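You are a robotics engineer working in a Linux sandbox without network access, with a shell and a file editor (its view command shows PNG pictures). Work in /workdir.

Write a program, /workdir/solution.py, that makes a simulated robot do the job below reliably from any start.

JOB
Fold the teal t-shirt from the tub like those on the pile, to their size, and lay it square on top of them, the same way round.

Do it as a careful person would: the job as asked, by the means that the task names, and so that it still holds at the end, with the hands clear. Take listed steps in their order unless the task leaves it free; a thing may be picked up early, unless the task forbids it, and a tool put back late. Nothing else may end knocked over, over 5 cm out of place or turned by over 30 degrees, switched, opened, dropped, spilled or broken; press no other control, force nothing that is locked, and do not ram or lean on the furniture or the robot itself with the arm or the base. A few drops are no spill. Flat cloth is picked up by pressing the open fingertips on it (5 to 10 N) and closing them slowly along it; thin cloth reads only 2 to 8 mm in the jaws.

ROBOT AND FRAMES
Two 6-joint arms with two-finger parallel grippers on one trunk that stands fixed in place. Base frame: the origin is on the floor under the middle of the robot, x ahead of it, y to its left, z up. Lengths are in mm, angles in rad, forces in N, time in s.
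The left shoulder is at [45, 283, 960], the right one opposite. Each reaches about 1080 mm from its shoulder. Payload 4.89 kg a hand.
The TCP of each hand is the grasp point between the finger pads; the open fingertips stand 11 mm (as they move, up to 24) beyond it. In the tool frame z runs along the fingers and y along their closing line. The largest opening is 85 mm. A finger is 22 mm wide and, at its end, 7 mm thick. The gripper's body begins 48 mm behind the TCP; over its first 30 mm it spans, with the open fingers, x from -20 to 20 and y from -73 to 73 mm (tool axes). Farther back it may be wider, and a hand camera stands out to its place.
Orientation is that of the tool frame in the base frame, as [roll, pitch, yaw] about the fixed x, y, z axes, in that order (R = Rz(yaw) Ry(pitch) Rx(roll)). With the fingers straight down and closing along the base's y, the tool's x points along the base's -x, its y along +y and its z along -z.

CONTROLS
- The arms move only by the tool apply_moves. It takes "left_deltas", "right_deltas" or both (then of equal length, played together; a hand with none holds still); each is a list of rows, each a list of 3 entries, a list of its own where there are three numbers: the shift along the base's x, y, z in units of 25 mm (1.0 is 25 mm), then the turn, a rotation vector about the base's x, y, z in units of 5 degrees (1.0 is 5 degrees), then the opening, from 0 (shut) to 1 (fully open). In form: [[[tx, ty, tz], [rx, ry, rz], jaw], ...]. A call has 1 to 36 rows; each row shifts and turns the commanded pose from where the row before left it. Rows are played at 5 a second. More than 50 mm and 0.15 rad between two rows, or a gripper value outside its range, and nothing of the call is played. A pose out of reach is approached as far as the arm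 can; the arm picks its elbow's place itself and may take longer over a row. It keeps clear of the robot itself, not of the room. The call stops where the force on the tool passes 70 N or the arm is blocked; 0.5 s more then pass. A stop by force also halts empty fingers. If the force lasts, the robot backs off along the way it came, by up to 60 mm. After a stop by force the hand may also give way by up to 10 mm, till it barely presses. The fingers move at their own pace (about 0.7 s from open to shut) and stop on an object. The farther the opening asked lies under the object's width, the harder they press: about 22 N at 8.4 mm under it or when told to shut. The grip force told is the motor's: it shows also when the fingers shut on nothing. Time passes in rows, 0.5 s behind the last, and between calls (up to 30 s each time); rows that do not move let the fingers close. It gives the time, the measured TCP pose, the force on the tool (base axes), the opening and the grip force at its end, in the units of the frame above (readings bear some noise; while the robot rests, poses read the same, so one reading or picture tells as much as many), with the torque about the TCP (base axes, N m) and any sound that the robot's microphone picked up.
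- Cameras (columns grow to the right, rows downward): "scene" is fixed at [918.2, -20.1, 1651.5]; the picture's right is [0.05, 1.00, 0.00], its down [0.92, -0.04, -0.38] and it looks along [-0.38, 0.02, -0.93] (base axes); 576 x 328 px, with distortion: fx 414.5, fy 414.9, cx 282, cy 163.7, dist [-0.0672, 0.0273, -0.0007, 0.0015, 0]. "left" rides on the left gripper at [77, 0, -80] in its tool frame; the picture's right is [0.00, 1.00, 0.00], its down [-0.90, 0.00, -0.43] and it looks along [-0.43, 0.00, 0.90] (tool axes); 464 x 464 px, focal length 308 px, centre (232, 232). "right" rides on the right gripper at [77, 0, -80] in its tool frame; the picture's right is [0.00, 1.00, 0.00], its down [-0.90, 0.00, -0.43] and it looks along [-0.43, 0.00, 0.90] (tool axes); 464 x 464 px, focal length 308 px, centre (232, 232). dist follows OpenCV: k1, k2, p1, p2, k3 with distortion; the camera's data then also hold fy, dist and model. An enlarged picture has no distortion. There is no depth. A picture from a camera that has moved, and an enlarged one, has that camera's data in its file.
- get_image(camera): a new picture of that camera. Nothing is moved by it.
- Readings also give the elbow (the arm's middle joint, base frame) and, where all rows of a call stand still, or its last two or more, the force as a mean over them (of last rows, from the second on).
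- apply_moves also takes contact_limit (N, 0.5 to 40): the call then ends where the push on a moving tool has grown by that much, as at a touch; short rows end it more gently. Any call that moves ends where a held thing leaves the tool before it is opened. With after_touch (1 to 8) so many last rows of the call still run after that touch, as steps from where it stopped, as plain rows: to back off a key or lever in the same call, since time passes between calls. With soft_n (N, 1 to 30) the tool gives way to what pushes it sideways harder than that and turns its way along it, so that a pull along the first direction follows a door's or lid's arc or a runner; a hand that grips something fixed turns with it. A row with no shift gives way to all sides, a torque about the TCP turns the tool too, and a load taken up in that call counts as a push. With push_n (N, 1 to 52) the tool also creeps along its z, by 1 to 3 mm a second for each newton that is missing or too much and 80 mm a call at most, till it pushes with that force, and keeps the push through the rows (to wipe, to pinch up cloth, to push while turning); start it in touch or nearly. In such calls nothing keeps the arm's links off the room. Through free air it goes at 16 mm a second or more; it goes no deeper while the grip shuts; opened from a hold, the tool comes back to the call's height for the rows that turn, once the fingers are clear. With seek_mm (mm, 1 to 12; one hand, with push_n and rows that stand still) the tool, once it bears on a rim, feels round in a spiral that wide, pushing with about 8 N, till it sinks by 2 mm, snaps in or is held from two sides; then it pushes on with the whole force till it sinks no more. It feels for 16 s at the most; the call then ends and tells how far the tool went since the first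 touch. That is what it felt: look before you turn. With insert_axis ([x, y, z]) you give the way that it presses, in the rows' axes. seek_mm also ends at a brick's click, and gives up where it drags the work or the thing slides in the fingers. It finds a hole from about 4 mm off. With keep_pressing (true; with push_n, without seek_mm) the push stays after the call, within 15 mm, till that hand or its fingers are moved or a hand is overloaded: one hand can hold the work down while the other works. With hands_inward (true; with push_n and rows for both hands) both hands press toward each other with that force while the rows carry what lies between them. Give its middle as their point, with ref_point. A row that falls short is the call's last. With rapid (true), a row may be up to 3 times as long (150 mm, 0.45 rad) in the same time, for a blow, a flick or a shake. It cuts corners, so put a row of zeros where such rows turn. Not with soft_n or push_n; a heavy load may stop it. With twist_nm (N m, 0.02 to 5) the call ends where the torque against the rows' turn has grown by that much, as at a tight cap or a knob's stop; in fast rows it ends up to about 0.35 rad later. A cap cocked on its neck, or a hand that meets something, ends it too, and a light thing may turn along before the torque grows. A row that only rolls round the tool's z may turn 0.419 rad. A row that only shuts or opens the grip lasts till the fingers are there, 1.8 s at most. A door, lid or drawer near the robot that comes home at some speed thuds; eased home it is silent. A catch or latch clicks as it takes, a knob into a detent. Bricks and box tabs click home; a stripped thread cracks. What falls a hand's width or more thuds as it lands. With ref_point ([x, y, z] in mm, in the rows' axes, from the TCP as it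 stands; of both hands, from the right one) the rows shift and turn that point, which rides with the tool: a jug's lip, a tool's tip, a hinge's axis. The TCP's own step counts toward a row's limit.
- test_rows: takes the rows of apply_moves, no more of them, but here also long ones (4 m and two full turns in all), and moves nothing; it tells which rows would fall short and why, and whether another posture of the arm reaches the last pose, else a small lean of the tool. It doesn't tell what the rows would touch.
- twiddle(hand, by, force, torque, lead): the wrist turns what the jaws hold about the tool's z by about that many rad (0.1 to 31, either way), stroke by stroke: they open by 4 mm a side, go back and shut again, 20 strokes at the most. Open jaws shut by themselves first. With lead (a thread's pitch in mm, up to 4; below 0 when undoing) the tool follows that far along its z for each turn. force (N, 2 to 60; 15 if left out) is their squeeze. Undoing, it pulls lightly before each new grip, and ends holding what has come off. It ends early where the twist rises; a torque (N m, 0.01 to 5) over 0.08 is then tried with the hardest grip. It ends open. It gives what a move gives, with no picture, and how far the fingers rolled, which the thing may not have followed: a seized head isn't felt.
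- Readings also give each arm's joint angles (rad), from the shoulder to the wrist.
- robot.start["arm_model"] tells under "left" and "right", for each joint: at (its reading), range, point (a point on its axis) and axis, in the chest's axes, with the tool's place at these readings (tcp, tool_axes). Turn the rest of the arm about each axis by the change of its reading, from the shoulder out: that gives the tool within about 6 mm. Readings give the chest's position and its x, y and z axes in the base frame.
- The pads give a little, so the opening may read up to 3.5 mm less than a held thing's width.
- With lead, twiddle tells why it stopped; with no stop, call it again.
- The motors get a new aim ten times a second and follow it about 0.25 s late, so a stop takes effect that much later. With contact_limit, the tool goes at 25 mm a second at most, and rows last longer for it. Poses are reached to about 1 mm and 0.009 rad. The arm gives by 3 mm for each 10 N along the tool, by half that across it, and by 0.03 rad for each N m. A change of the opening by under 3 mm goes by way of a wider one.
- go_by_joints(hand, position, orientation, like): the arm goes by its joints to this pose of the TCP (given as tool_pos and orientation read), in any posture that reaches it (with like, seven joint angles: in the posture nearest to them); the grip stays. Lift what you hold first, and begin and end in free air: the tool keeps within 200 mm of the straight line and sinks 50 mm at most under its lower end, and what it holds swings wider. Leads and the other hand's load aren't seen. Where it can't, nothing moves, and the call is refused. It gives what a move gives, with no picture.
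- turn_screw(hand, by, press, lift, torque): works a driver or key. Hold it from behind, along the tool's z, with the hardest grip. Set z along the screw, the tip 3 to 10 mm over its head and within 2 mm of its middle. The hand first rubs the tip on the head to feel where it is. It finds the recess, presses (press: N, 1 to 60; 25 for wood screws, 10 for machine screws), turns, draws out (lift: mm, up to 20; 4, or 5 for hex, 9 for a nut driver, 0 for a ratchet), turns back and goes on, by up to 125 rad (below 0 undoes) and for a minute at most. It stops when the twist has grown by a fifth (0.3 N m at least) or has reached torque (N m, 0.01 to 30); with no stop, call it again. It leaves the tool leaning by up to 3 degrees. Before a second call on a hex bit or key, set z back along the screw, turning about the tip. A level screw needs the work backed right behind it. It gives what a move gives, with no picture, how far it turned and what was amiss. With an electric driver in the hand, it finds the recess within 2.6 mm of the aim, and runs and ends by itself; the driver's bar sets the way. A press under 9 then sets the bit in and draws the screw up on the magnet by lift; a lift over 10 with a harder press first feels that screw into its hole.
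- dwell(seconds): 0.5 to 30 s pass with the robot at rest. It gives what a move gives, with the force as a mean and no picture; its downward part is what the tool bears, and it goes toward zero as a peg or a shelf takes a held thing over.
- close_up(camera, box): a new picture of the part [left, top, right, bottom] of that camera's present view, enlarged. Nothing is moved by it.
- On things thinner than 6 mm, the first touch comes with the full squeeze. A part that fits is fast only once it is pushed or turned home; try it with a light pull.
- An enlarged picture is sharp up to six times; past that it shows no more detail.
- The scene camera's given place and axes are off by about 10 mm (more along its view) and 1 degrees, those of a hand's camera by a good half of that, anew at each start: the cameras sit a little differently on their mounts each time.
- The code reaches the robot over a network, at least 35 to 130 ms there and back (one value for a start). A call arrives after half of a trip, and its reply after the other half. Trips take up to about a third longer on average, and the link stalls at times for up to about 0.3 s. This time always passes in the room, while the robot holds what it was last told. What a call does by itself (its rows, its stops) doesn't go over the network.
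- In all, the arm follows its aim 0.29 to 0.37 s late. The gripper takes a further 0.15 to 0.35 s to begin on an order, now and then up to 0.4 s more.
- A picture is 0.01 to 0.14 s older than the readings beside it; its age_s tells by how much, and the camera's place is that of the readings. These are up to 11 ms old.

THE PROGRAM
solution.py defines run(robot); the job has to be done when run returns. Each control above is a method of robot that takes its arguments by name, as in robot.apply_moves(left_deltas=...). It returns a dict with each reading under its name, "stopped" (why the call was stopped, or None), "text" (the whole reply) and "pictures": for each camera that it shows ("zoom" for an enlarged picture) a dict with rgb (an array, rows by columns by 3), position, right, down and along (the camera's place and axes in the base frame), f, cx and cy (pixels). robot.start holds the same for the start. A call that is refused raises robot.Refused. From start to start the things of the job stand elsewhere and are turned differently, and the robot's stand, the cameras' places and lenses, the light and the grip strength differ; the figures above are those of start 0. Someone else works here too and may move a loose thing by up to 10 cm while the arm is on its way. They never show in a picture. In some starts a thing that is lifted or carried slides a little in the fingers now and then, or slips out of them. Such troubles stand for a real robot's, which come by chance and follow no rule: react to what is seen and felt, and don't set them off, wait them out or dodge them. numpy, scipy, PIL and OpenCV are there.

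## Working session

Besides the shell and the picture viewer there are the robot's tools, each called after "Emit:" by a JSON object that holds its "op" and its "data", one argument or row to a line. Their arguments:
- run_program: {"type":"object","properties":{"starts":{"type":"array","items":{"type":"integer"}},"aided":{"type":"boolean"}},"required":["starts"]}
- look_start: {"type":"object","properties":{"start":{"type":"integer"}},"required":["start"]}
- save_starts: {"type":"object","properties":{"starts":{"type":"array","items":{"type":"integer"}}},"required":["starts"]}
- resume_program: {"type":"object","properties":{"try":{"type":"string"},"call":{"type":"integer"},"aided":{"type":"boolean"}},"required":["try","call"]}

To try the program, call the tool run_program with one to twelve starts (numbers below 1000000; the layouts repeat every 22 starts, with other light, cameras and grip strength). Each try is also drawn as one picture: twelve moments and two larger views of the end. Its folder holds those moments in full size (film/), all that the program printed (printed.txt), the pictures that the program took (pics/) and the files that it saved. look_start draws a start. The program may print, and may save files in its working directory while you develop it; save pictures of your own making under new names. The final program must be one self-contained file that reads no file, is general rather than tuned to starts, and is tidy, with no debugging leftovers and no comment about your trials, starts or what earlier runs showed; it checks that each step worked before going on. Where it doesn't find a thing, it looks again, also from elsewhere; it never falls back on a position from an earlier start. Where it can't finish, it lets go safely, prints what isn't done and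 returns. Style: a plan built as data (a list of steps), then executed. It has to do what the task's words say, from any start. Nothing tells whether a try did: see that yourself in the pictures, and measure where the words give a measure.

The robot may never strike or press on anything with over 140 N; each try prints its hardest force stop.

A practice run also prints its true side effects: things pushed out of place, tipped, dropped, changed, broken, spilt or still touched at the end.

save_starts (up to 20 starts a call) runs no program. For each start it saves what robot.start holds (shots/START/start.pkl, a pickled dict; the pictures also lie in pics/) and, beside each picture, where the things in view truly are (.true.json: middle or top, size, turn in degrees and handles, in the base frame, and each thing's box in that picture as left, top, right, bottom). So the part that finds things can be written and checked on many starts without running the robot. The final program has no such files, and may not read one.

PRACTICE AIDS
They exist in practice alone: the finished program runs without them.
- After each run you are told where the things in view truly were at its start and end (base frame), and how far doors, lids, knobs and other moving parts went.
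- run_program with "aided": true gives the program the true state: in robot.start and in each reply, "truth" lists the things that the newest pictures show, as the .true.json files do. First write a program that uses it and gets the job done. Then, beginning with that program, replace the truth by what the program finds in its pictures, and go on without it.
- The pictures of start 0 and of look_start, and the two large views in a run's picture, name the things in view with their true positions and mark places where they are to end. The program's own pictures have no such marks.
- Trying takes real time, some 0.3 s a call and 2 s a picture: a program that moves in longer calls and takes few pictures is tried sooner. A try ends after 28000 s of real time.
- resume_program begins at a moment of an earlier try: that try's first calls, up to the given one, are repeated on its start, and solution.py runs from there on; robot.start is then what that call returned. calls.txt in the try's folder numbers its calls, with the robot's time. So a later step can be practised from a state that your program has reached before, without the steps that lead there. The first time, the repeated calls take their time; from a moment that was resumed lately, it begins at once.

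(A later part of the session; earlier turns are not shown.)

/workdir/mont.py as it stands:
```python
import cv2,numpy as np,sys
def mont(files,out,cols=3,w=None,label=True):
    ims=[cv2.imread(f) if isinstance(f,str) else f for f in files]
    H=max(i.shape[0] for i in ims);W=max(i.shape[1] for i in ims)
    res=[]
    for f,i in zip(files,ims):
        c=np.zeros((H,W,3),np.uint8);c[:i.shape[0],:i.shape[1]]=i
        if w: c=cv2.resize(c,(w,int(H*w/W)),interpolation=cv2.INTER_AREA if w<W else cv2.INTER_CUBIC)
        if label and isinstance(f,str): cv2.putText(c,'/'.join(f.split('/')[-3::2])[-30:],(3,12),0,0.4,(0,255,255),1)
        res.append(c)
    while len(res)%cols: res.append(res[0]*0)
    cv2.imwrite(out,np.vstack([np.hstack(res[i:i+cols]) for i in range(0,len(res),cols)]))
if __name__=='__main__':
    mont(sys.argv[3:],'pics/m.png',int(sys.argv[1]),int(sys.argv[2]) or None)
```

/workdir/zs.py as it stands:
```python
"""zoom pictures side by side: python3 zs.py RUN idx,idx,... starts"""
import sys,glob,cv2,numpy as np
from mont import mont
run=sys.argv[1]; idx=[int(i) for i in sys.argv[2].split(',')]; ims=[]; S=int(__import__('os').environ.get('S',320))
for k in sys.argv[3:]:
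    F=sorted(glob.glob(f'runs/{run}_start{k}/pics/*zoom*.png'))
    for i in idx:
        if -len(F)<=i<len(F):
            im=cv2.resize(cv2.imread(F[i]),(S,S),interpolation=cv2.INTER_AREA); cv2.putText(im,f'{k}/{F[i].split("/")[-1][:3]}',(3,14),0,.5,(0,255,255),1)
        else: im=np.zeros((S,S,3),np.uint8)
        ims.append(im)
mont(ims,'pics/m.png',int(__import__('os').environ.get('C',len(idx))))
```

Emit:
{"op": "run_program", "data": {
  "starts": [24,26,28,29,31,32,33,36,37,38,39,40],
  "aided": true
}}

```text
start 24: the program ran to its end; ended at 362 s after 150 calls; force stops 2, the hardest at 70 N; side effects: none; picture: runs/023_start24/film.png
truly, at the start (base frame, mm): teal t-shirt middle [765.0, -29.0, 777.0], its own corners (two of the hem, then the upper outer ends) [[775.0, -111.0, 742.0], [739.0, -31.0, 741.0], [857.0, 16.0, 741.0], [705.0, -102.0, 742.0]], the middle of its top edge [810.0, 68.0, 742.0], 16% lying open; washing tub middle [480.0, 41.0, 775.0], turned 8.0 degrees
truly, at the end (base frame, mm): teal t-shirt middle [403.0, 760.0, 795.0], its own corners (two of the hem, then the upper outer ends) [[483.0, 800.0, 788.0], [461.0, 702.0, 792.0], [421.0, 789.0, 793.0], [465.0, 743.0, 808.0]], the middle of its top edge [540.0, 724.0, 777.0], 29% lying open

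start 26: the program ran to its end; ended at 452 s after 204 calls; force stops 0; side effects: none; picture: runs/023_start26/film.png
truly, at the start (base frame, mm): teal t-shirt middle [729.0, 123.0, 777.0], its own corners (two of the hem, then the upper outer ends) [[740.0, 41.0, 742.0], [703.0, 121.0, 741.0], [821.0, 170.0, 741.0], [670.0, 50.0, 742.0]], the middle of its top edge [773.0, 221.0, 742.0], 16% lying open; washing tub middle [439.0, 174.0, 775.0], turned -2.0 degrees
truly, at the end (base frame, mm): teal t-shirt middle [427.0, 837.0, 795.0], its own corners (two of the hem, then the upper outer ends) [[431.0, 934.0, 783.0], [539.0, 812.0, 779.0], [471.0, 816.0, 808.0], [481.0, 875.0, 802.0]], the middle of its top edge [523.0, 933.0, 766.0], 30% lying open

start 28: the program ran to its end; ended at 435 s after 179 calls; force stops 0; side effects: none; picture: runs/023_start28/film.png
truly, at the start (base frame, mm): teal t-shirt middle [704.0, 50.0, 777.0], its own corners (two of the hem, then the upper outer ends) [[682.0, -30.0, 742.0], [679.0, 58.0, 741.0], [806.0, 57.0, 741.0], [621.0, 5.0, 742.0]], the middle of its top edge [782.0, 122.0, 742.0], 16% lying open; washing tub middle [405.0, 116.0, 775.0], turned 19.0 degrees
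truly, at the end (base frame, mm): teal t-shirt middle [376.0, 797.0, 797.0], its own corners (two of the hem, then the upper outer ends) [[434.0, 927.0, 787.0], [465.0, 742.0, 783.0], [438.0, 770.0, 806.0], [401.0, 804.0, 812.0]], the middle of its top edge [492.0, 830.0, 783.0], 27% lying open

start 29: the program ran to its end; ended at 423 s after 185 calls; force stops 3, the hardest at 70 N; side effects: none; picture: runs/023_start29/film.png
truly, at the start (base frame, mm): teal t-shirt middle [866.0, 281.0, 777.0], its own corners (two of the hem, then the upper outer ends) [[836.0, 204.0, 742.0], [842.0, 291.0, 741.0], [969.0, 276.0, 741.0], [779.0, 245.0, 742.0]], the middle of its top edge [953.0, 343.0, 742.0], 16% lying open; washing tub middle [527.0, 326.0, 775.0], turned -27.0 degrees
truly, at the end (base frame, mm): teal t-shirt middle [488.0, 1116.0, 795.0], its own corners (two of the hem, then the upper outer ends) [[570.0, 1204.0, 784.0], [508.0, 1009.0, 790.0], [560.0, 1116.0, 782.0], [558.0, 1075.0, 787.0]], the middle of its top edge [620.0, 1172.0, 758.0], 30% lying open

start 31: the program ran to its end; ended at 359 s after 133 calls; force stops 0; side effects: ts tub was pushed out of place; picture: runs/023_start31/film.png
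truly, at the start (base frame, mm): teal t-shirt middle [869.0, 190.0, 777.0], its own corners (two of the hem, then the upper outer ends) [[890.0, 110.0, 741.0], [843.0, 184.0, 741.0], [954.0, 248.0, 741.0], [819.0, 110.0, 742.0]], the middle of its top edge [901.0, 292.0, 742.0], 16% lying open; washing tub middle [590.0, 314.0, 775.0], turned 17.0 degrees
truly, at the end (base frame, mm): teal t-shirt middle [706.0, 225.0, 776.0], its own corners (two of the hem, then the upper outer ends) [[676.0, 331.0, 742.0], [770.0, 147.0, 742.0], [741.0, 232.0, 741.0], [742.0, 284.0, 752.0]], the middle of its top edge [792.0, 217.0, 776.0], 18% lying open; folded red t-shirt middle [544.0, 1022.0, 771.0], turned -79.0 degrees; folded yellow t-shirt middle [555.0, 1028.0, 750.0], turned -80.0 degrees

start 32: the program ran to its end; ended at 458 s after 205 calls; force stops 0; side effects: ts pile was pushed out of place; picture: runs/023_start32/film.png
truly, at the start (base frame, mm): teal t-shirt middle [796.0, 97.0, 777.0], its own corners (two of the hem, then the upper outer ends) [[812.0, 16.0, 742.0], [770.0, 92.0, 741.0], [884.0, 149.0, 741.0], [742.0, 20.0, 742.0]], the middle of its top edge [834.0, 197.0, 743.0], 16% lying open; washing tub middle [418.0, 186.0, 775.0], turned -17.0 degrees
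truly, at the end (base frame, mm): teal t-shirt middle [395.0, 844.0, 794.0], its own corners (two of the hem, then the upper outer ends) [[402.0, 957.0, 787.0], [503.0, 819.0, 787.0], [423.0, 821.0, 787.0], [463.0, 884.0, 792.0]], the middle of its top edge [492.0, 936.0, 765.0], 31% lying open

start 33: the program ran to its end; ended at 334 s after 147 calls; force stops 1, the hardest at 70 N; side effects: none; picture: runs/023_start33/film.png
truly, at the start (base frame, mm): teal t-shirt middle [757.0, 133.0, 777.0], its own corners (two of the hem, then the upper outer ends) [[727.0, 55.0, 742.0], [733.0, 143.0, 741.0], [860.0, 128.0, 741.0], [670.0, 97.0, 742.0]], the middle of its top edge [843.0, 196.0, 743.0], 16% lying open; washing tub middle [479.0, 198.0, 775.0], turned 17.0 degrees
truly, at the end (base frame, mm): teal t-shirt middle [417.0, 870.0, 794.0], its own corners (two of the hem, then the upper outer ends) [[453.0, 967.0, 783.0], [501.0, 793.0, 787.0], [474.0, 914.0, 789.0], [474.0, 871.0, 801.0]], the middle of its top edge [509.0, 993.0, 770.0], 31% lying open

start 36: the program ran to its end; ended at 363 s after 154 calls; force stops 0; side effects: none; picture: runs/023_start36/film.png
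truly, at the start (base frame, mm): teal t-shirt middle [787.0, 100.0, 777.0], its own corners (two of the hem, then the upper outer ends) [[796.0, 17.0, 742.0], [761.0, 98.0, 741.0], [880.0, 144.0, 741.0], [726.0, 28.0, 742.0]], the middle of its top edge [834.0, 196.0, 742.0], 16% lying open; washing tub middle [420.0, 151.0, 775.0], turned 11.0 degrees
truly, at the end (base frame, mm): teal t-shirt middle [483.0, 832.0, 795.0], its own corners (two of the hem, then the upper outer ends) [[536.0, 930.0, 785.0], [581.0, 778.0, 790.0], [483.0, 877.0, 796.0], [545.0, 811.0, 803.0]], the middle of its top edge [612.0, 880.0, 779.0], 30% lying open

start 37: the program ran to its end; ended at 479 s after 210 calls; force stops 0; side effects: none; picture: runs/023_start37/film.png
truly, at the start (base frame, mm): teal t-shirt middle [783.0, 72.0, 777.0], its own corners (two of the hem, then the upper outer ends) [[775.0, -11.0, 741.0], [757.0, 75.0, 741.0], [883.0, 96.0, 741.0], [709.0, 13.0, 742.0]], the middle of its top edge [848.0, 156.0, 743.0], 16% lying open; washing tub middle [408.0, 139.0, 775.0], turned 2.0 degrees
truly, at the end (base frame, mm): teal t-shirt middle [436.0, 828.0, 797.0], its own corners (two of the hem, then the upper outer ends) [[532.0, 923.0, 791.0], [533.0, 772.0, 789.0], [435.0, 886.0, 796.0], [505.0, 825.0, 807.0]], the middle of its top edge [564.0, 819.0, 783.0], 27% lying open

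start 38: the program ran to its end; ended at 329 s after 138 calls; force stops 1, the hardest at 70 N; side effects: none; picture: runs/023_start38/film.png
truly, at the start (base frame, mm): teal t-shirt middle [818.0, 123.0, 777.0], its own corners (two of the hem, then the upper outer ends) [[798.0, 42.0, 741.0], [793.0, 130.0, 741.0], [921.0, 131.0, 741.0], [736.0, 77.0, 742.0]], the middle of its top edge [896.0, 196.0, 743.0], 16% lying open; washing tub middle [520.0, 146.0, 775.0], turned 17.0 degrees
truly, at the end (base frame, mm): teal t-shirt middle [439.0, 854.0, 796.0], its own corners (two of the hem, then the upper outer ends) [[500.0, 970.0, 783.0], [530.0, 812.0, 789.0], [468.0, 882.0, 787.0], [503.0, 845.0, 808.0]], the middle of its top edge [574.0, 881.0, 773.0], 30% lying open

start 39: the program ran to its end; ended at 346 s after 140 calls; force stops 0; side effects: none; picture: runs/023_start39/film.png
truly, at the start (base frame, mm): teal t-shirt middle [744.0, 40.0, 777.0], its own corners (two of the hem, then the upper outer ends) [[719.0, -39.0, 742.0], [719.0, 49.0, 741.0], [847.0, 43.0, 741.0], [659.0, -1.0, 742.0]], the middle of its top edge [825.0, 109.0, 742.0], 16% lying open; washing tub middle [464.0, 128.0, 775.0], turned 15.0 degrees
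truly, at the end (base frame, mm): teal t-shirt middle [417.0, 798.0, 791.0], its own corners (two of the hem, then the upper outer ends) [[505.0, 868.0, 793.0], [454.0, 701.0, 760.0], [445.0, 772.0, 796.0], [487.0, 770.0, 793.0]], the middle of its top edge [544.0, 758.0, 769.0], 31% lying open

start 40: the program ran to its end; ended at 334 s after 131 calls; force stops 0; side effects: none; picture: runs/023_start40/film.png
truly, at the start (base frame, mm): teal t-shirt middle [778.0, 31.0, 777.0], its own corners (two of the hem, then the upper outer ends) [[783.0, -52.0, 741.0], [752.0, 30.0, 741.0], [873.0, 70.0, 741.0], [714.0, -37.0, 742.0]], the middle of its top edge [830.0, 124.0, 742.0], 16% lying open; washing tub middle [427.0, 89.0, 775.0], turned 19.0 degrees
truly, at the end (base frame, mm): teal t-shirt middle [490.0, 825.0, 792.0], its own corners (two of the hem, then the upper outer ends) [[543.0, 938.0, 786.0], [599.0, 742.0, 742.0], [473.0, 862.0, 796.0], [563.0, 819.0, 794.0]], the middle of its top edge [605.0, 896.0, 768.0], 31% lying open
```

```bash
cd /workdir; for k in 24 26 28 29 31 32; do echo == $k; grep -v '^#' runs/023_start$k/log.txt | grep -v '^STAGE \(look\|feel\|slide the tub\|make\|fold\|take\)' | grep -v '^FLAT\|^TABLE' | sed 's/, \[215.0, 244.0, 21.0\]//g; s/\.0\b//g' | cut -c1-200; done
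```

```text
== 24
START 24
VARIANT tilt 0 fast 25 force None
TUB [479,40] way 8.6 238x188 [480, 41, 775] 8
TUB [910,449] way 89.8 238x188 [918, 448, 775] 90
STAGE shake the shirt out t 49.9
SPREAD 380 0 0
STAGE lay the shirt flat t 126.9
BODY fill 1.00 [358,157] way -3 356x350 A 132 blunt [11, 12] stray [1, 3] slv [102, 87] print 19
STAGE side True True False
SPREAD 455 -10 30
BODY fill 1.00 [601,-72] way 93 444x347 A 156 blunt [13, 5] stray [1, 1] slv [91, 55] print 0
BODY fill 0.90 [567,-88] way 93.5 461x277 A 127 blunt [13, 19] stray [1, 4] slv [82, 15] print 0
PROFILE -1 15:-84/177 60:-97/178 120:-101/176 180:-104/176 240:-108/175 300:-110/249 360:-116/194 410:-114/110
GATE the far side did not fold straight [0.18 0.1 ] 
BODY fill 0.65 [615,-98] way 93.5 474x196 A 89 blunt [15, 18] stray [2, 5] slv [0, 10] print 0
PROFILE 1 15:-83/94 60:-91/99 120:-95/102 180:-97/100 240:-98/96 300:-102/90 360:-108/101 410:-105/102
GATE the near side did not fold straigh [0.01 0.17] 
GATE the folded shirt has not the pile' [0.03 0.05 0.52 0.21 0.7 ] 
STAGE bring the pile within reach t 249.3
PILE [425,744] way -15.8 228x204 [('red', [427, 744, 771], -106), ('yel', [437, 744, 750], -108)]
SLIDE to [440,430] way 1.3 228x204
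PILE [428,423] way -0.8 228x202 [('red', [429, 425, 771], -91), ('yel', [438, 424, 750], -93)]
STAGE lay the shirt on the pile t 266.3
GATE the folded shirt has not the pile' [-0.01  0.02  0.58  0.2   0.67] 
PILE [420,428] way 2.9 228x202 [('red', [429, 425, 771], -91), ('yel', [438, 424, 750], -93)]
TOP [420,428] way 2.9 255x202 out 11 extent [271. 218.] local [-0. -0.] print 1466 [-25. -13.] TRUE [412, 426, 796] [[305, 517, 798], [311, 323, 787], [548, 330, 776], [523, 540, 777]] 821 0.29
GATE the folded shirt has not the pile' [-1.02  0.01  0.98  0.35  0.45] 
GATE the shirt did not land square on t [0.47 0.41] 
STAGE slide the pile back with the shirt on it t 290.9
PILE [420,428] way 3.1 228x202 [('red', [429, 425, 771], -91), ('yel', [438, 424, 750], -93)]
TOP [419,428] way 3.1 255x201 out 12 extent [269. 218.] local [-0.  0.] print 1470 [-24. -13.] TRUE [412, 426, 796] [[305, 517, 798], [311, 323, 787], [548, 330, 776], [523, 540, 777]] 821 0.29
SLIDE to [425,744] way -15.8 228x204
PILE [407,598] way -1.5 228x202 [('red', [414, 595, 771], -95), ('yel', [423, 582, 750], -97)]
TOP [406,601] way -1.6 254x203 out 9 extent [268. 216.] local [-0.  3.] print 1467 [-25. -13.] TRUE [397, 599, 795] [[290, 502, 787], [526, 493, 776], [516, 703, 773], [296, 698, 799]] 820 0.3
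PRINT Could not slide the pile back with the shirt on it: the pile is not back in its place
STAGE slide the pile back with the shirt on it t 309.6
PILE [406,598] way -1.3 228x202 [('red', [414, 595, 771], -95), ('yel', [423, 582, 750], -97)]
TOP [405,600] way -1.6 254x203 out 9 extent [268. 216.] local [-0.  2.] print 1465 [-24. -13.] TRUE [397, 599, 795] [[290, 502, 787], [526, 493, 776], [516, 703, 773], [296, 698, 799]] 820 0.3
SLIDE to [425,744] way -15.8 228x204
PILE [408,710] way -5.6 228x202 [('red', [417, 707, 771], -99), ('yel', [427, 691, 750], -101)]
TOP [409,714] way -5.7 255x204 out 8 extent [268. 216.] local [0. 4.] print 1432 [-24. -12.] TRUE [401, 713, 795] [[288, 623, 787], [522, 598, 776], [528, 808, 773], [306, 818, 799]] 820 0.29
PRINT Could not slide the pile back with the shirt on it: the pile is not back in its place
STAGE slide the pile back with the shirt on it t 326.5
PILE [409,711] way -5.4 228x202 [('red', [417, 707, 771], -99), ('yel', [427, 691, 750], -101)]
TOP [408,713] way -5.3 255x203 out 9 extent [268. 216.] local [-1.  3.] print 1422 [-23. -12.] TRUE [401, 713, 795] [[288, 623, 787], [522, 598, 776], [528, 808, 773], [306, 818, 799]] 820 0.29
SLIDE to [425,744] way -15.8 228x204
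PILE [412,759] way -6.3 228x202 [('red', [419, 755, 771], -99), ('yel', [429, 739, 750], -101)]
TOP [412,762] way -6.3 256x204 out 9 extent [270. 216.] local [-1.  3.] print 1364 [-22. -13.] TRUE [403, 760, 795] [[290, 672, 787], [524, 645, 776], [531, 855, 773], [309, 867, 799]] 820 0.29
STAGE have the shirt square on the pile t 339.3
GATE the folded shirt has not the pile' [-1.04 -0.07  0.97  0.31  0.38] 
GATE the shirt does not lie square on t [0.17 0.  ] 
STAGE put the pile back t 339.3
STAGE put the tub back t 339.3
TUB [908,448] way 90.3 238x188 [918, 448, 775] 90
TUB [478,38] way 8.7 238x188 [480, 38, 775] 9
PRINT The shirt lies folded on the pile.
== 26
START 26
VARIANT tilt 35 fast 0 force does not lie square
TUB [439,173] way -2.4 239x190 [439, 174, 775] -2
TUB [908,538] way -89.7 239x190 [914, 539, 775] -90
STAGE shake the shirt out t 54
SPREAD 380 0 0
STAGE lay the shirt flat t 128.8
BODY fill 1.00 [358,270] way -3 364x344 A 131 blunt [13, 8] stray [1, 2] slv [87, 107] print 5
STAGE side True True False
SPREAD 455 -10 30
BODY fill 1.01 [596,27] way 93 465x346 A 165 blunt [10, 7] stray [1, 1] slv [80, 59] print 0
BODY fill 0.83 [558,20] way 93.6 474x256 A 124 blunt [10, 29] stray [1, 3] slv [79, 14] print 0
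PROFILE -1 15:-64/163 60:-79/166 120:-89/168 180:-93/168 240:-94/168 300:-96/230 360:-100/221 410:-103/170
GATE the far side did not fold straight [0.25 0.24] 
BODY fill 0.61 [597,13] way 93.6 479x186 A 86 blunt [8, 24] stray [2, 4] slv [-4, 12] print 0
PROFILE 1 15:-75/89 60:-84/90 120:-94/93 180:-96/91 240:-99/87 300:-99/83 360:-103/86 410:-106/88
GATE the near side did not fold straigh [0.3  0.04] 
GATE the folded shirt has not the pile' [-0.43  0.42  0.88  0.01  0.63] 
STAGE bring the pile within reach t 223.7
PILE [455,857] way 28.8 229x203 [('red', [455, 858, 771], -61), ('yel', [461, 867, 750], -63)]
SLIDE to [440,480] way -13.3 229x203
PILE [448,475] way -15.3 227x202 [('red', [449, 476, 771], -105), ('yel', [457, 470, 750], -108)]
STAGE lay the shirt on the pile t 257.1
GATE the folded shirt has not the pile' [-0.56  0.4   0.9   0.03  0.57] 
PILE [447,469] way -15.1 227x202 [('red', [449, 476, 771], -105), ('yel', [457, 470, 750], -108)]
TOP [438,453] way -14.4 252x201 out 8 extent [266. 208.] local [ -5. -18.] print 1573 [-24.   6.] TRUE [431, 451, 794] [[300, 389, 787], [541, 342, 769], [584, 517, 780], [353, 573, 799]] 815 0.29
GATE the folded shirt has not the pile' [-0.93  0.05  0.89  0.14  0.32] 
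GATE the shirt did not land square on t [0.24 0.1 ] 
STAGE slide the pile back with the shirt on it t 280.7
PILE [447,469] way -15.1 227x202 [('red', [449, 476, 771], -105), ('yel', [457, 470, 750], -108)]
TOP [438,453] way -14.2 252x200 out 8 extent [267. 209.] local [ -4. -18.] print 1585 [-24.   6.] TRUE [431, 451, 794] [[300, 389, 787], [541, 342, 769], [584, 517, 780], [353, 573, 799]] 815 0.29
SLIDE to [455,857] way 28.8 229x203
PILE [466,617] way 6.3 227x202 [('red', [467, 624, 771], -84), ('yel', [478, 620, 750], -86)]
TOP [465,606] way 7.8 253x201 out 10 extent [267. 215.] local [ -3. -11.] print 1571 [-24.   8.] TRUE [460, 601, 794] [[342, 684, 800], [362, 492, 789], [599, 532, 768], [576, 721, 780]] 816 0.3
PRINT Could not slide the pile back with the shirt on it: the pile is not back in its place
STAGE slide the pile back with the shirt on it t 307
PILE [469,617] way 6.3 227x202 [('red', [467, 624, 771], -84), ('yel', [478, 620, 750], -86)]
TOP [465,605] way 7.9 251x201 out 9 extent [267. 213.] local [ -5. -12.] print 1589 [-23.   7.] TRUE [460, 601, 794] [[342, 684, 800], [362, 492, 789], [599, 532, 768], [576, 721, 780]] 816 0.3
SLIDE to [455,857] way 28.8 229x203
PILE [458,688] way 18.1 227x202 [('red', [456, 694, 771], -72), ('yel', [467, 691, 750], -74)]
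TOP [458,676] way 19.7 253x201 out 10 extent [268. 215.] local [ -3. -11.] print 1592 [-24.   6.] TRUE [454, 671, 795] [[321, 728, 800], [380, 545, 791], [601, 624, 766], [543, 813, 780]] 816 0.3
PRINT Could not slide the pile back with the shirt on it: the pile is not back in its place
STAGE slide the pile back with the shirt on it t 328.8
PILE [459,688] way 18 227x202 [('red', [456, 694, 771], -72), ('yel', [467, 691, 750], -74)]
TOP [458,676] way 19.8 252x201 out 11 extent [266. 215.] local [ -4. -11.] print 1614 [-23.   6.] TRUE [454, 671, 795] [[321, 728, 800], [380, 545, 791], [601, 624, 766], [543, 813, 780]] 816 0.3
SLIDE to [455,857] way 28.8 229x203
PILE [444,736] way 26.9 227x202 [('red', [442, 743, 771], -64), ('yel', [453, 735, 750], -66)]
TOP [446,727] way 28.3 253x201 out 11 extent [267. 216.] local [-2. -9.] print 1580 [-22.   6.] TRUE [443, 721, 795] [[303, 758, 800], [388, 585, 792], [595, 697, 767], [510, 875, 780]] 816 0.3
PRINT Could not slide the pile back with the shirt on it: the pile is not back in its place
STAGE slide the pile back with the shirt on it t 349.6
PILE [443,736] way 26.7 227x202 [('red', [442, 743, 771], -64), ('yel', [453, 735, 750], -66)]
TOP [446,727] way 28.2 251x202 out 11 extent [266. 216.] local [-2. -9.] print 1597 [-22.   6.] TRUE [443, 721, 795] [[303, 758, 800], [388, 585, 792], [595, 697, 767], [510, 875, 780]] 816 0.3
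SLIDE to [455,857] way 28.8 229x203
PILE [428,808] way 37.8 227x202 [('red', [424, 815, 771], -53), ('yel', [435, 809, 750], -55)]
TOP [430,802] way 39.2 253x202 out 12 extent [267. 218.] local [-2. -6.] print 1565 [-23.   5.] TRUE [429, 796, 795] [[284, 806, 799], [401, 652, 794], [584, 810, 769], [465, 960, 780]] 816 0.3
PRINT Could not slide the pile back with the shirt on it: the pile is not back in its place
STAGE put the pile back t 372.2
PILE [428,810] way 37.9 227x202 [('red', [424, 815, 771], -53), ('yel', [435, 809, 750], -55)]
TOP [430,802] way 39.4 252x202 out 12 extent [266. 217.] local [-3. -7.] print 1590 [-21.   6.] TRUE [429, 796, 795] [[284, 806, 799], [401, 652, 794], [584, 810, 769], [465, 960, 780]] 816 0.3
SLIDE to [455,857] way 28.8 229x203
PILE [420,830] way 43.3 227x202 [('red', [412, 836, 771], -48), ('yel', [423, 831, 750], -50)]
TOP [419,824] way 45 253x202 out 13 extent [267. 219.] local [-4. -4.] print 1558 [-22.   6.] TRUE [419, 819, 795] [[273, 814, 800], [406, 672, 794], [571, 847, 769], [438, 985, 780]] 816 0.3
PRINT Could not put the pile back: the pile is not back in its place
STAGE put the pile back t 392.1
PILE [418,828] way 43.4 227x202 [('red', [412, 836, 771], -48), ('yel', [423, 831, 750], -50)]
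TOP [419,824] way 45.1 252x202 out 13 extent [266. 218.] local [-1. -4.] print 1581 [-21.   6.] TRUE [419, 819, 795] [[273, 814, 800], [406, 672, 794], [571, 847, 769], [438, 985, 780]] 816 0.3
SLIDE to [455,857] way 28.8 229x203
PILE [428,821] way 37.6 227x202 [('red', [424, 826, 771], -57), ('yel', [431, 825, 750], -55)]
TOP [433,815] way 38.3 248x203 out 11 extent [265. 217.] local [ 1. -8.] print 1540 [-26.   5.] TRUE [429, 808, 795] [[284, 824, 800], [395, 664, 794], [583, 814, 768], [472, 970, 780]] 816 0.3
PRINT Could not put the pile back: the pile is not back in its place
STAGE put the pile back t 414.6
PILE [428,818] way 34.8 227x202 [('red', [424, 826, 771], -57), ('yel', [431, 825, 750], -55)]
TOP [430,812] way 36.6 251x205 out 10 extent [266. 219.] local [-2. -7.] print 1578 [-20.   7.] TRUE [429, 808, 795] [[284, 824, 800], [395, 664, 794], [583, 814, 768], [472, 970, 780]] 816 0.3
SLIDE to [455,857] way 28.8 229x203
PILE [426,846] way 41.9 227x202 [('red', [421, 853, 771], -50), ('yel', [427, 852, 750], -49)]
TOP [427,842] way 43.6 253x203 out 11 extent [268. 218.] local [-1. -3.] print 1543 [-22.   6.] TRUE [427, 837, 795] [[282, 835, 800], [411, 691, 794], [579, 852, 766], [451, 1003, 780]] 816 0.3
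STAGE put the tub back t 431.3
TUB [909,538] way -89.8 239x190 [914, 539, 775] -90
TUB [435,175] way -2.4 239x190 [435, 175, 775] -2
PRINT Not done: slide the pile back with the shirt on it; have the shirt square on the pile
== 28
START 28
VARIANT tilt 0 fast 0 force None
TUB [405,115] way 19 238x189 [405, 116, 775] 19
TUB [912,495] way 89.7 238x189 [918, 494, 775] 90
STAGE shake the shirt out t 53.4
SPREAD 380 0 0
STAGE lay the shirt flat t 126.8
BODY fill 0.84 [573,342] way -45 360x355 A 73 blunt [22, 7] stray [19, 64] slv [-139, 39] print 338
STAGE side False False False
SPREAD 455 65 0
BODY fill 0.95 [561,104] way 66 374x343 A 95 blunt [4, 1] stray [4, 1] slv [-27, -62] print 428
STAGE side False False False
SPREAD 455 65 0
BODY fill 1.00 [464,291] way -15 339x343 A 117 blunt [15, 4] stray [1, 1] slv [84, 79] print 81
STAGE side True True False
SPREAD 455 -10 30
BODY fill 1.00 [593,-22] way 93 465x341 A 164 blunt [23, 10] stray [2, 2] slv [91, 59] print 0
BODY fill 0.83 [558,-29] way 94.5 471x261 A 126 blunt [22, 27] stray [3, 4] slv [82, 15] print 0
PROFILE -1 15:-64/161 60:-75/172 120:-88/173 180:-93/173 240:-97/172 300:-100/223 360:-102/251 410:-102/179
GATE the far side did not fold straight [0.27 0.16] 
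BODY fill 0.55 [600,-30] way 94.5 474x185 A 82 blunt [37, 27] stray [5, 2] slv [-22, 20] print 0
PROFILE 1 15:-66/67 60:-77/89 120:-86/97 180:-93/94 240:-99/89 300:-106/83 360:-109/74 410:-111/76
GATE the near side did not fold straigh [ 0.28 -0.03] 
GATE the folded shirt has not the pile' [-0.04  0.44  0.51 -0.22  0.54] 
STAGE bring the pile within reach t 292.3
PILE [400,804] way 6.1 228x203 [('red', [401, 804, 771], -84), ('yel', [413, 814, 750], -86)]
SLIDE to [440,500] way -11.2 228x203
PILE [418,500] way -14.1 226x202 [('red', [419, 500, 771], -104), ('yel', [428, 494, 750], -106)]
STAGE lay the shirt on the pile t 321.3
GATE the folded shirt has not the pile' [-0.09  0.47  0.57 -0.24  0.58] 
PILE [410,494] way -12.5 226x202 [('red', [419, 500, 771], -104), ('yel', [428, 494, 750], -106)]
TOP [406,489] way -7.2 232x216 out 12 extent [256. 228.] local [-4. -5.] print 1243 [-29.   5.] TRUE [400, 488, 797] [[276, 419, 788], [503, 376, 793], [517, 579, 803], [320, 599, 796]] 822 0.27
GATE the folded shirt has not the pile' [-0.2  -0.49  0.68  0.59  0.51] 
GATE the shirt did not land square on t [0.57 0.77] 
STAGE slide the pile back with the shirt on it t 346.1
PILE [411,495] way -12.6 226x202 [('red', [419, 500, 771], -104), ('yel', [428, 494, 750], -106)]
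TOP [405,490] way -7.2 232x216 out 12 extent [256. 229.] local [-4. -6.] print 1262 [-28.   5.] TRUE [400, 488, 797] [[276, 419, 788], [503, 376, 793], [517, 579, 803], [320, 599, 796]] 822 0.27
SLIDE to [400,804] way 6.1 228x203
PILE [414,596] way -2.5 226x202 [('red', [420, 603, 771], -95), ('yel', [429, 595, 750], -97)]
TOP [407,596] way -2 233x213 out 15 extent [254. 226.] local [-8. -0.] print 1267 [-29.   2.] TRUE [403, 592, 797] [[307, 689, 796], [292, 502, 789], [521, 497, 792], [504, 699, 802]] 823 0.27
PRINT Could not slide the pile back with the shirt on it: the pile is not back in its place
STAGE slide the pile back with the shirt on it t 370.3
PILE [415,596] way -2.3 226x202 [('red', [420, 603, 771], -95), ('yel', [429, 595, 750], -97)]
TOP [407,596] way -2 233x212 out 15 extent [254. 226.] local [-8. -0.] print 1272 [-29.   2.] TRUE [403, 592, 797] [[307, 689, 796], [292, 502, 789], [521, 497, 792], [504, 699, 802]] 823 0.27
SLIDE to [400,804] way 6.1 228x203
PILE [403,692] way 7.2 226x202 [('red', [406, 698, 771], -86), ('yel', [419, 697, 750], -88)]
< truncated lines 187-201 >
...16] way 19 238x189 [406, 116, 775] 19
PRINT The shirt lies folded on the pile.
== 29
START 29
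VARIANT tilt 35 fast 25 force None
TUB [527,327] way -26.6 240x190 [527, 326, 775] -27
TUB [990,750] way -90.5 240x190 None None
STAGE shake the shirt out t 54.7
SPREAD 380 0 0
STAGE lay the shirt flat t 123.4
BODY fill 0.89 [627,317] way 30 364x356 A 81 blunt [12, 30] stray [1, 25] slv [81, -118] print 8
STAGE side False False False
SPREAD 455 65 0
BODY fill 1.00 [654,270] way 87 378x336 A 133 blunt [8, 5] stray [2, 1] slv [90, 106] print 1254
STAGE side True True True
SPREAD 455 -10 30
BODY fill 0.99 [706,208] way 96 461x319 A 151 blunt [21, 17] stray [3, 2] slv [111, 64] print 0
BODY fill 0.73 [689,176] way 103.3 488x243 A 115 blunt [41, 31] stray [3, 3] slv [75, 9] print 0
PROFILE -1 15:-84/144 60:-93/148 120:-96/149 180:-99/139 240:-101/142 300:-102/190 360:-107/224 410:-90/138
GATE the far side did not fold straight [0.11 0.46] 
BODY fill 0.47 [735,183] way 103.3 488x169 A 79 blunt [50, 17] stray [3, 2] slv [14, 0] print 0
PROFILE 1 15:-97/35 60:-100/49 120:-98/68 180:-98/80 240:-97/87 300:-96/91 360:-101/90 410:-78/85
GATE the near side did not fold straigh [ 0.33 -0.01] 
GATE the folded shirt has not the pile' [-0.51  0.06  1.24  0.31  0.9 ] REFUSE
STAGE bring the pile within reach t 260.5
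PILE [518,1123] way 9.3 226x202 [('red', [520, 1122, 771], -80), ('yel', [531, 1135, 750], -83)]
SLIDE to [490,420] way -12 226x202
PILE [495,417] way -15.4 226x201 [('red', [496, 417, 771], -106), ('yel', [505, 409, 750], -106)]
STAGE lay the shirt on the pile t 281.8
GATE the folded shirt has not the pile' [-0.56 -0.03  1.27  0.39  0.85] REFUSE
PILE [493,415] way -15.9 226x201 [('red', [496, 417, 771], -106), ('yel', [505, 409, 750], -106)]
TOP [497,424] way -9.2 256x206 out 19 extent [278. 235.] local [1. 9.] print 1361 [-14.  36.] TRUE [493, 424, 796] [[348, 356, 793], [614, 314, 778], [633, 493, 799], [412, 531, 800]] 822 0.31
GATE the folded shirt has not the pile' [-1.11 -0.19  1.18  0.78  0.79] REFUSE
GATE the shirt did not land square on t [0.36 0.69] 
STAGE slide the pile back with the shirt on it t 308.7
PILE [490,416] way -16 226x201 [('red', [496, 417, 771], -106), ('yel', [505, 409, 750], -106)]
TOP [497,424] way -8 257x206 out 19 extent [278. 233.] local [ 4. 10.] print 1358 [-14.  36.] TRUE [493, 424, 796] [[348, 356, 793], [614, 314, 778], [633, 493, 799], [412, 531, 800]] 822 0.31
SLIDE to [518,1123] way 9.3 226x202
PILE [543,611] way -2.5 226x201 [('red', [533, 614, 771], -98), ('yel', [541, 595, 750], -101)]
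TOP [534,622] way -3.8 256x208 out 19 extent [278. 238.] local [-9. 11.] print 1371 [-16.  35.] TRUE [530, 622, 796] [[435, 719, 801], [395, 535, 792], [670, 534, 783], [660, 707, 797]] 821 0.3
PRINT Could not slide the pile back with the shirt on it: the pile is not back in its place
STAGE slide the pile back with the shirt on it t 328.7
PILE [544,610] way -2.8 226x201 [('red', [533, 614, 771], -98), ('yel', [541, 595, 750], -101)]
TOP [533,622] way -8.4 256x210 out 18 extent [278. 245.] local [-11.  11.] print 1358 [-19.  36.] TRUE [530, 622, 796] [[435, 719, 801], [395, 535, 792], [670, 534, 783], [660, 707, 797]] 821 0.3
SLIDE to [518,1123] way 9.3 226x202
PILE [522,752] way 13.8 226x201 [('red', [520, 752, 771], -82), ('yel', [534, 748, 750], -84)]
TOP [520,762] way 15.2 257x210 out 18 extent [276. 232.] local [ 0. 10.] print 1375 [-16.  35.] TRUE [515, 758, 796] [[398, 826, 801], [409, 638, 791], [674, 711, 780], [618, 876, 797]] 820 0.31
PRINT Could not slide the pile back with the shirt on it: the pile is not back in its place
STAGE slide the pile back with the shirt on it t 347.3
PILE [520,752] way 10.9 226x201 [('red', [520, 752, 771], -82), ('yel', [534, 748, 750], -84)]
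TOP [518,761] way 12.2 257x208 out 19 extent [277. 236.] local [-0. 10.] print 1394 [-15.  36.] TRUE [515, 758, 796] [[398, 826, 801], [409, 638, 791], [674, 711, 780], [618, 876, 797]] 820 0.31
SLIDE to [518,1123] way 9.3 226x202
PILE [504,1061] way 23.7 226x201 [('red', [498, 1056, 771], -71), ('yel', [512, 1052, 750], -75)]
TOP [494,1064] way 19.7 253x213 out 15 extent [275. 241.] local [-8.  7.] print 1409 [-14.  38.] TRUE [493, 1062, 796] [[365, 1106, 802], [411, 924, 791], [658, 1047, 779], [572, 1198, 797]] 820 0.31
PRINT Could not slide the pile back with the shirt on it: the pile is not back in its place
STAGE slide the pile back with the shirt on it t 367.1
PILE [500,1057] way 23.8 226x201 [('red', [498, 1056, 771], -71), ('yel', [512, 1052, 750], -75)]
TOP [495,1063] way 24.8 250x216 out 15 extent [274. 233.] local [-2.  8.] print 1430 [-11.  39.] TRUE [493, 1062, 796] [[365, 1106, 802], [411, 924, 791], [658, 1047, 779], [572, 1198, 797]] 820 0.31
SLIDE to [518,1123] way 9.3 226x202
PILE [471,1136] way 30.2 226x201 [('red', [472, 1133, 771], -64), ('yel', [484, 1125, 750], -68)]
TOP [466,1140] way 26.6 252x213 out 15 extent [274. 240.] local [-2.  6.] print 1402 [-12.  40.] TRUE [466, 1138, 796] [[333, 1166, 802], [401, 991, 791], [631, 1143, 778], [528, 1282, 797]] 820 0.31
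PRINT Could not slide the pile back with the shirt on it: the pile is not back in its place
STAGE put the pile back t 385
PILE [472,1135] way 30.5 226x201 [('red', [472, 1133, 771], -64), ('yel', [484, 1125, 750], -68)]
TOP [466,1140] way 25.7 250x214 out 17 extent [273. 243.] local [-2.  7.] print 1419 [-13.  38.] TRUE [466, 1138, 796] [[333, 1166, 802], [401, 991, 791], [631, 1143, 778], [528, 1282, 797]] 820 0.31
SLIDE to [518,1123] way 9.3 226x202
PILE [485,1114] way 2.9 226x201 [('red', [487, 1114, 771], -86), ('yel', [495, 1118, 750], -80)]
TOP [487,1119] way 6.3 257x210 out 15 extent [274. 232.] local [2. 5.] print 1397 [-11.  41.] TRUE [488, 1116, 795] [[380, 1200, 804], [366, 1011, 791], [638, 1049, 773], [598, 1223, 791]] 819 0.3
STAGE put the tub back t 399.4
TUB [990,751] way -90.5 240x190 None None
TUB [530,328] way -26.4 240x190 [531, 327, 775] -27
PRINT Not done: slide the pile back with the shirt on it; have the shirt square on the pile
== 31
START 31
VARIANT tilt 0 fast 0 force did not land
TUB [590,313] way 17 241x191 [590, 314, 775] 17
TUB [991,641] way 89.9 241x191 [1006, 641, 775] 90
STAGE shake the shirt out t 49.1
SPREAD 380 0 0
STAGE lay the shirt flat t 124.4
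BODY fill 1.00 [445,369] way -3 365x348 A 134 blunt [8, 6] stray [1, 1] slv [94, 100] print 0
STAGE side True True False
SPREAD 455 -10 30
BODY fill 0.99 [687,113] way 93 455x336 A 159 blunt [21, 17] stray [1, 2] slv [101, 58] print 0
BODY fill 0.83 [651,111] way 93 459x264 A 123 blunt [25, 38] stray [2, 6] slv [99, -1] print 0
PROFILE -1 15:-54/153 60:-76/160 120:-94/167 180:-97/176 240:-98/177 300:-97/236 360:-98/241 410:-97/166
GATE the far side did not fold straight [0.46 0.1 ] 
BODY fill 0.60 [695,107] way 93 466x195 A 85 blunt [40, 55] stray [8, 7] slv [-19, 6] print 0
PROFILE 1 15:-67/62 60:-87/83 120:-102/94 180:-103/91 240:-104/86 300:-106/85 360:-109/82 410:-109/79
GATE the near side did not fold straigh [0.16 0.03] 
GATE the folded shirt has not the pile' [-0.34  0.19  0.76 -0.01  0.61] 
STAGE bring the pile within reach t 228.9
PILE [557,1017] way 7.8 226x203 [('red', [558, 1018, 771], -82), ('yel', [570, 1029, 750], -84)]
SLIDE to [495,500] way -12 226x203
PILE [501,493] way -14.4 226x201 [('red', [502, 495, 771], -104), ('yel', [510, 488, 750], -107)]
STAGE lay the shirt on the pile t 268.7
GATE the folded shirt has not the pile' [-0.4   0.19  0.75 -0.    0.53] 
PILE [494,490] way -14.9 226x201 [('red', [502, 495, 771], -104), ('yel', [510, 488, 750], -107)]
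TOP [490,470] way -15.7 242x202 out 8 extent [254. 217.] local [  1. -20.] print 1298 [-27. -11.] TRUE [482, 471, 795] [[355, 412, 790], [570, 346, 764], [619, 528, 785], [404, 589, 798]] 819 0.28
GATE the folded shirt has not the pile' [-0.6  -0.01  0.64  0.35  0.35] 
GATE the shirt did not land square on t [0.28 0.14] 
PRINT Could not lay the shirt on the pile: forced
PILE [501,493] way -14.6 226x201 [('red', [502, 495, 771], -104), ('yel', [510, 488, 750], -107)]
SLIDE to [557,1017] way 7.8 226x203
PILE [543,1020] way 10.8 226x202 [('red', [544, 1022, 771], -79), ('yel', [555, 1028, 750], -80)]
STAGE shake the shirt out t 359.3
STOPPED AT NEW START
== 32
START 32
VARIANT tilt 35 fast 0 force None
TUB [418,185] way -16.4 238x189 [418, 186, 775] -17
TUB [914,543] way -89.6 238x189 [919, 544, 775] -90
STAGE shake the shirt out t 51.3
SPREAD 380 0 0
STAGE lay the shirt flat t 124.6
BODY fill 1.00 [358,254] way -3 356x349 A 132 blunt [7, 8] stray [2, 1] slv [108, 90] print 11
STAGE side True True False
SPREAD 455 -10 30
BODY fill 1.00 [604,18] way 96 444x348 A 157 blunt [5, 17] stray [1, 1] slv [84, 70] print 4
BODY fill 0.83 [558,14] way 94 450x262 A 118 blunt [7, 52] stray [1, 4] slv [87, 7] print 2
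PROFILE -1 15:-51/168 60:-73/170 120:-87/172 180:-97/172 240:-101/172 300:-104/254 360:-104/189 410:-99/112
GATE the far side did not fold straight [0.45 0.14] 
BODY fill 0.61 [601,7] way 94 463x195 A 84 blunt [11, 47] stray [4, 5] slv [-11, 7] print 0
PROFILE 1 15:-59/95 60:-81/100 120:-93/100 180:-99/94 240:-105/88 300:-107/73 360:-108/91 410:-103/90
GATE the near side did not fold straigh [0.13 0.15] 
GATE the folded shirt has not the pile' [ 0.15  0.35  0.42 -0.09  0.68] 
STAGE bring the pile within reach t 227.1
PILE [486,933] way 13 229x203 [('red', [486, 934, 771], -77), ('yel', [496, 947, 750], -79)]
SLIDE to [440,470] way -12 229x203
PILE [448,465] way -13.6 228x203 [('red', [448, 467, 771], -104)]
STAGE lay the shirt on the pile t 263.7
GATE the folded shirt has not the pile' [ 0.09  0.35  0.46 -0.12  0.67] 
PILE [448,460] way -13 228x203 [('red', [448, 467, 771], -104)]
TOP [440,444] way -8.5 253x207 out 13 extent [271. 224.] local [ -4. -18.] print 1447 [-25.   2.] TRUE [437, 444, 793] [[301, 390, 788], [541, 321, 769], [578, 533, 789], [352, 557, 795]] 816 0.3
GATE the folded shirt has not the pile' [-0.91 -0.17  0.98  0.49  0.54] 
GATE the shirt did not land square on t [0.13 0.57] 
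STAGE slide the pile back with the shirt on it t 287
PILE [448,460] way -13 228x203 [('red', [448, 467, 771], -104)]
TOP [440,444] way -8.7 253x208 out 13 extent [271. 225.] local [ -4. -17.] print 1429 [-25.   2.] TRUE [437, 444, 793] [[301, 390, 788], [541, 321, 769], [578, 533, 789], [352, 557, 795]] 816 0.3
SLIDE to [486,933] way 13 229x203
PILE [461,578] way -0.3 228x203 [('red', [463, 584, 771], -92)]
TOP [461,566] way 2.3 254x210 out 14 extent [272. 223.] local [ -1. -12.] print 1430 [-27.   2.] TRUE [457, 563, 793] [[350, 657, 795], [349, 470, 794], [584, 465, 770], [576, 680, 788]] 816 0.3
PRINT Could not slide the pile back with the shirt on it: the pile is not back in its place
STAGE slide the pile back with the shirt on it t 312
PILE [466,578] way -0.7 228x203 [('red', [463, 584, 771], -92)]
TOP [460,565] way 2.8 253x207 out 15 extent [273. 223.] local [ -6. -14.] print 1434 [-25.   3.] TRUE [457, 563, 793] [[350, 657, 795], [349, 470, 794], [584, 465, 770], [576, 680, 788]] 816 0.3
SLIDE to [486,933] way 13 229x203
PILE [458,633] way 7.8 228x203 [('red', [455, 639, 771], -84)]
TOP [455,621] way 10.7 254x208 out 14 extent [272. 224.] local [ -4. -12.] print 1448 [-27.   3.] TRUE [453, 619, 793] [[333, 696, 795], [345, 520, 792], [593, 540, 771], [554, 752, 788]] 816 0.3
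PRINT Could not slide the pile back with the shirt on it: the pile is not back in its place
STAGE slide the pile back with the shirt on it t 332.9
PILE [458,633] way 7.7 228x203 [('red', [455, 639, 771], -84)]
TOP [455,621] way 10.9 253x209 out 15 extent [272. 224.] local [ -4. -11.] print 1445 [-26.   3.] TRUE [453, 619, 793] [[333, 696, 795], [345, 520, 792], [593, 540, 771], [554, 752, 788]] 816 0.3
SLIDE to [486,933] way 13 229x203
PILE [452,691] way 15.2 228x203 [('red', [448, 697, 771], -77)]
TOP [451,680] way 17.6 254x210 out 15 extent [272. 226.] local [ -4. -10.] print 1436 [-26.   3.] TRUE [448, 679, 793] [[319, 741, 795], [364, 561, 782], [597, 617, 772], [532, 823, 788]] 816 0.3
PRINT Could not slide the pile back with the shirt on it: the pile is not back in its place
STAGE slide the pile back with the shirt on it t 354
PILE [452,692] way 15.1 228x203 [('red', [448, 697, 771], -77)]
TOP [451,680] way 18 253x209 out 14 extent [271. 224.] local [ -4. -11.] print 1441 [-25.   3.] TRUE [448, 679, 793] [[319, 741, 795], [364, 561, 782], [597, 617, 772], [532, 823, 788]] 816 0.3
SLIDE to [486,933] way 13 229x203
PILE [438,734] way 22.1 228x203 [('red', [435, 739, 771], -71)]
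TOP [439,724] way 24.4 254x211 out 14 extent [272. 228.] local [-3. -9.] print 1419 [-25.   2.] TRUE [437, 722, 794] [[302, 769, 795], [367, 595, 784], [592, 678, 772], [504, 875, 788]] 816 0.3
PRINT Could not slide the pile back with the shirt on it: the pile is not back in its place
STAGE put the pile back t 374.6
PILE [437,734] way 21.9 228x203 [('red', [435, 739, 771], -71)]
TOP [439,724] way 24.5 253x210 out 13 extent [271. 227.] local [ -2. -10.] print 1426 [-25.   2.] TRUE [437, 722, 794] [[302, 769, 795], [367, 595, 784], [592, 678, 772], [504, 875, 788]] 816 0.3
SLIDE to [486,933] way 13 229x203
PILE [424,780] way 30.3 228x203 [('red', [422, 786, 771], -63)]
TOP [428,773] way 32.2 253x212 out 13 extent [271. 229.] local [-1. -8.] print 1415 [-24.   3.] TRUE [425, 771, 794] [[285, 799, 795], [374, 635, 785], [585, 748, 772], [471, 931, 787]] 816 0.3
PRINT Could not put the pile back: the pile is not back in its place
STAGE put the pile back t 395.5
PILE [425,781] way 30.2 228x203 [('red', [422, 786, 771], -63)]
TOP [428,772] way 32.8 253x210 out 14 extent [271. 228.] local [-2. -9.] print 1420 [-24.   3.] TRUE [425, 771, 794] [[285, 799, 795], [374, 635, 785], [585, 748, 772], [471, 931, 787]] 816 0.3
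SLIDE to [486,933] way 13 229x203
PILE [407,824] way 38.9 228x203 [('red', [405, 829, 771], -56)]
TOP [411,818] way 40.7 255x213 out 14 extent [274. 229.] local [-0. -8.] print 1387 [-25.   3.] TRUE [410, 816, 794] [[267, 825, 795], [377, 675, 785], [570, 815, 772], [433, 981, 787]] 816 0.31
PRINT Could not put the pile back: the pile is not back in its place
STAGE put the pile back t 416.2
PILE [408,825] way 38.4 228x203 [('red', [405, 829, 771], -56)]
TOP [412,817] way 40.9 253x212 out 13 extent [271. 228.] local [-1. -9.] print 1416 [-24.   4.] TRUE [410, 816, 794] [[267, 825, 795], [377, 675, 785], [570, 815, 772], [433, 981, 787]] 816 0.31
SLIDE to [486,933] way 13 229x203
PILE [393,851] way 47 228x203 [('red', [389, 856, 771], -48)]
TOP [397,846] way 49.2 256x214 out 14 extent [274. 230.] local [-1. -7.] print 1384 [-25.   4.] TRUE [395, 844, 794] [[253, 834, 795], [382, 700, 786], [554, 864, 770], [396, 1011, 786]] 816 0.31
PRINT Could not put the pile back: the pile is not back in its place
STAGE put the tub back t 436.4
TUB [915,544] way -89.5 238x189 [919, 544, 775] -90
TUB [420,187] way -16 238x189 [420, 187, 775] -16
PRINT Not done: slide the pile back with the shirt on it; have the shirt square on the pile; put the pile back
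```

```bash
cd /workdir; S=300 python3 zs.py 023 0,1,2,3,-1 24 26 28 29 31 32
```

```text
(no output)
```

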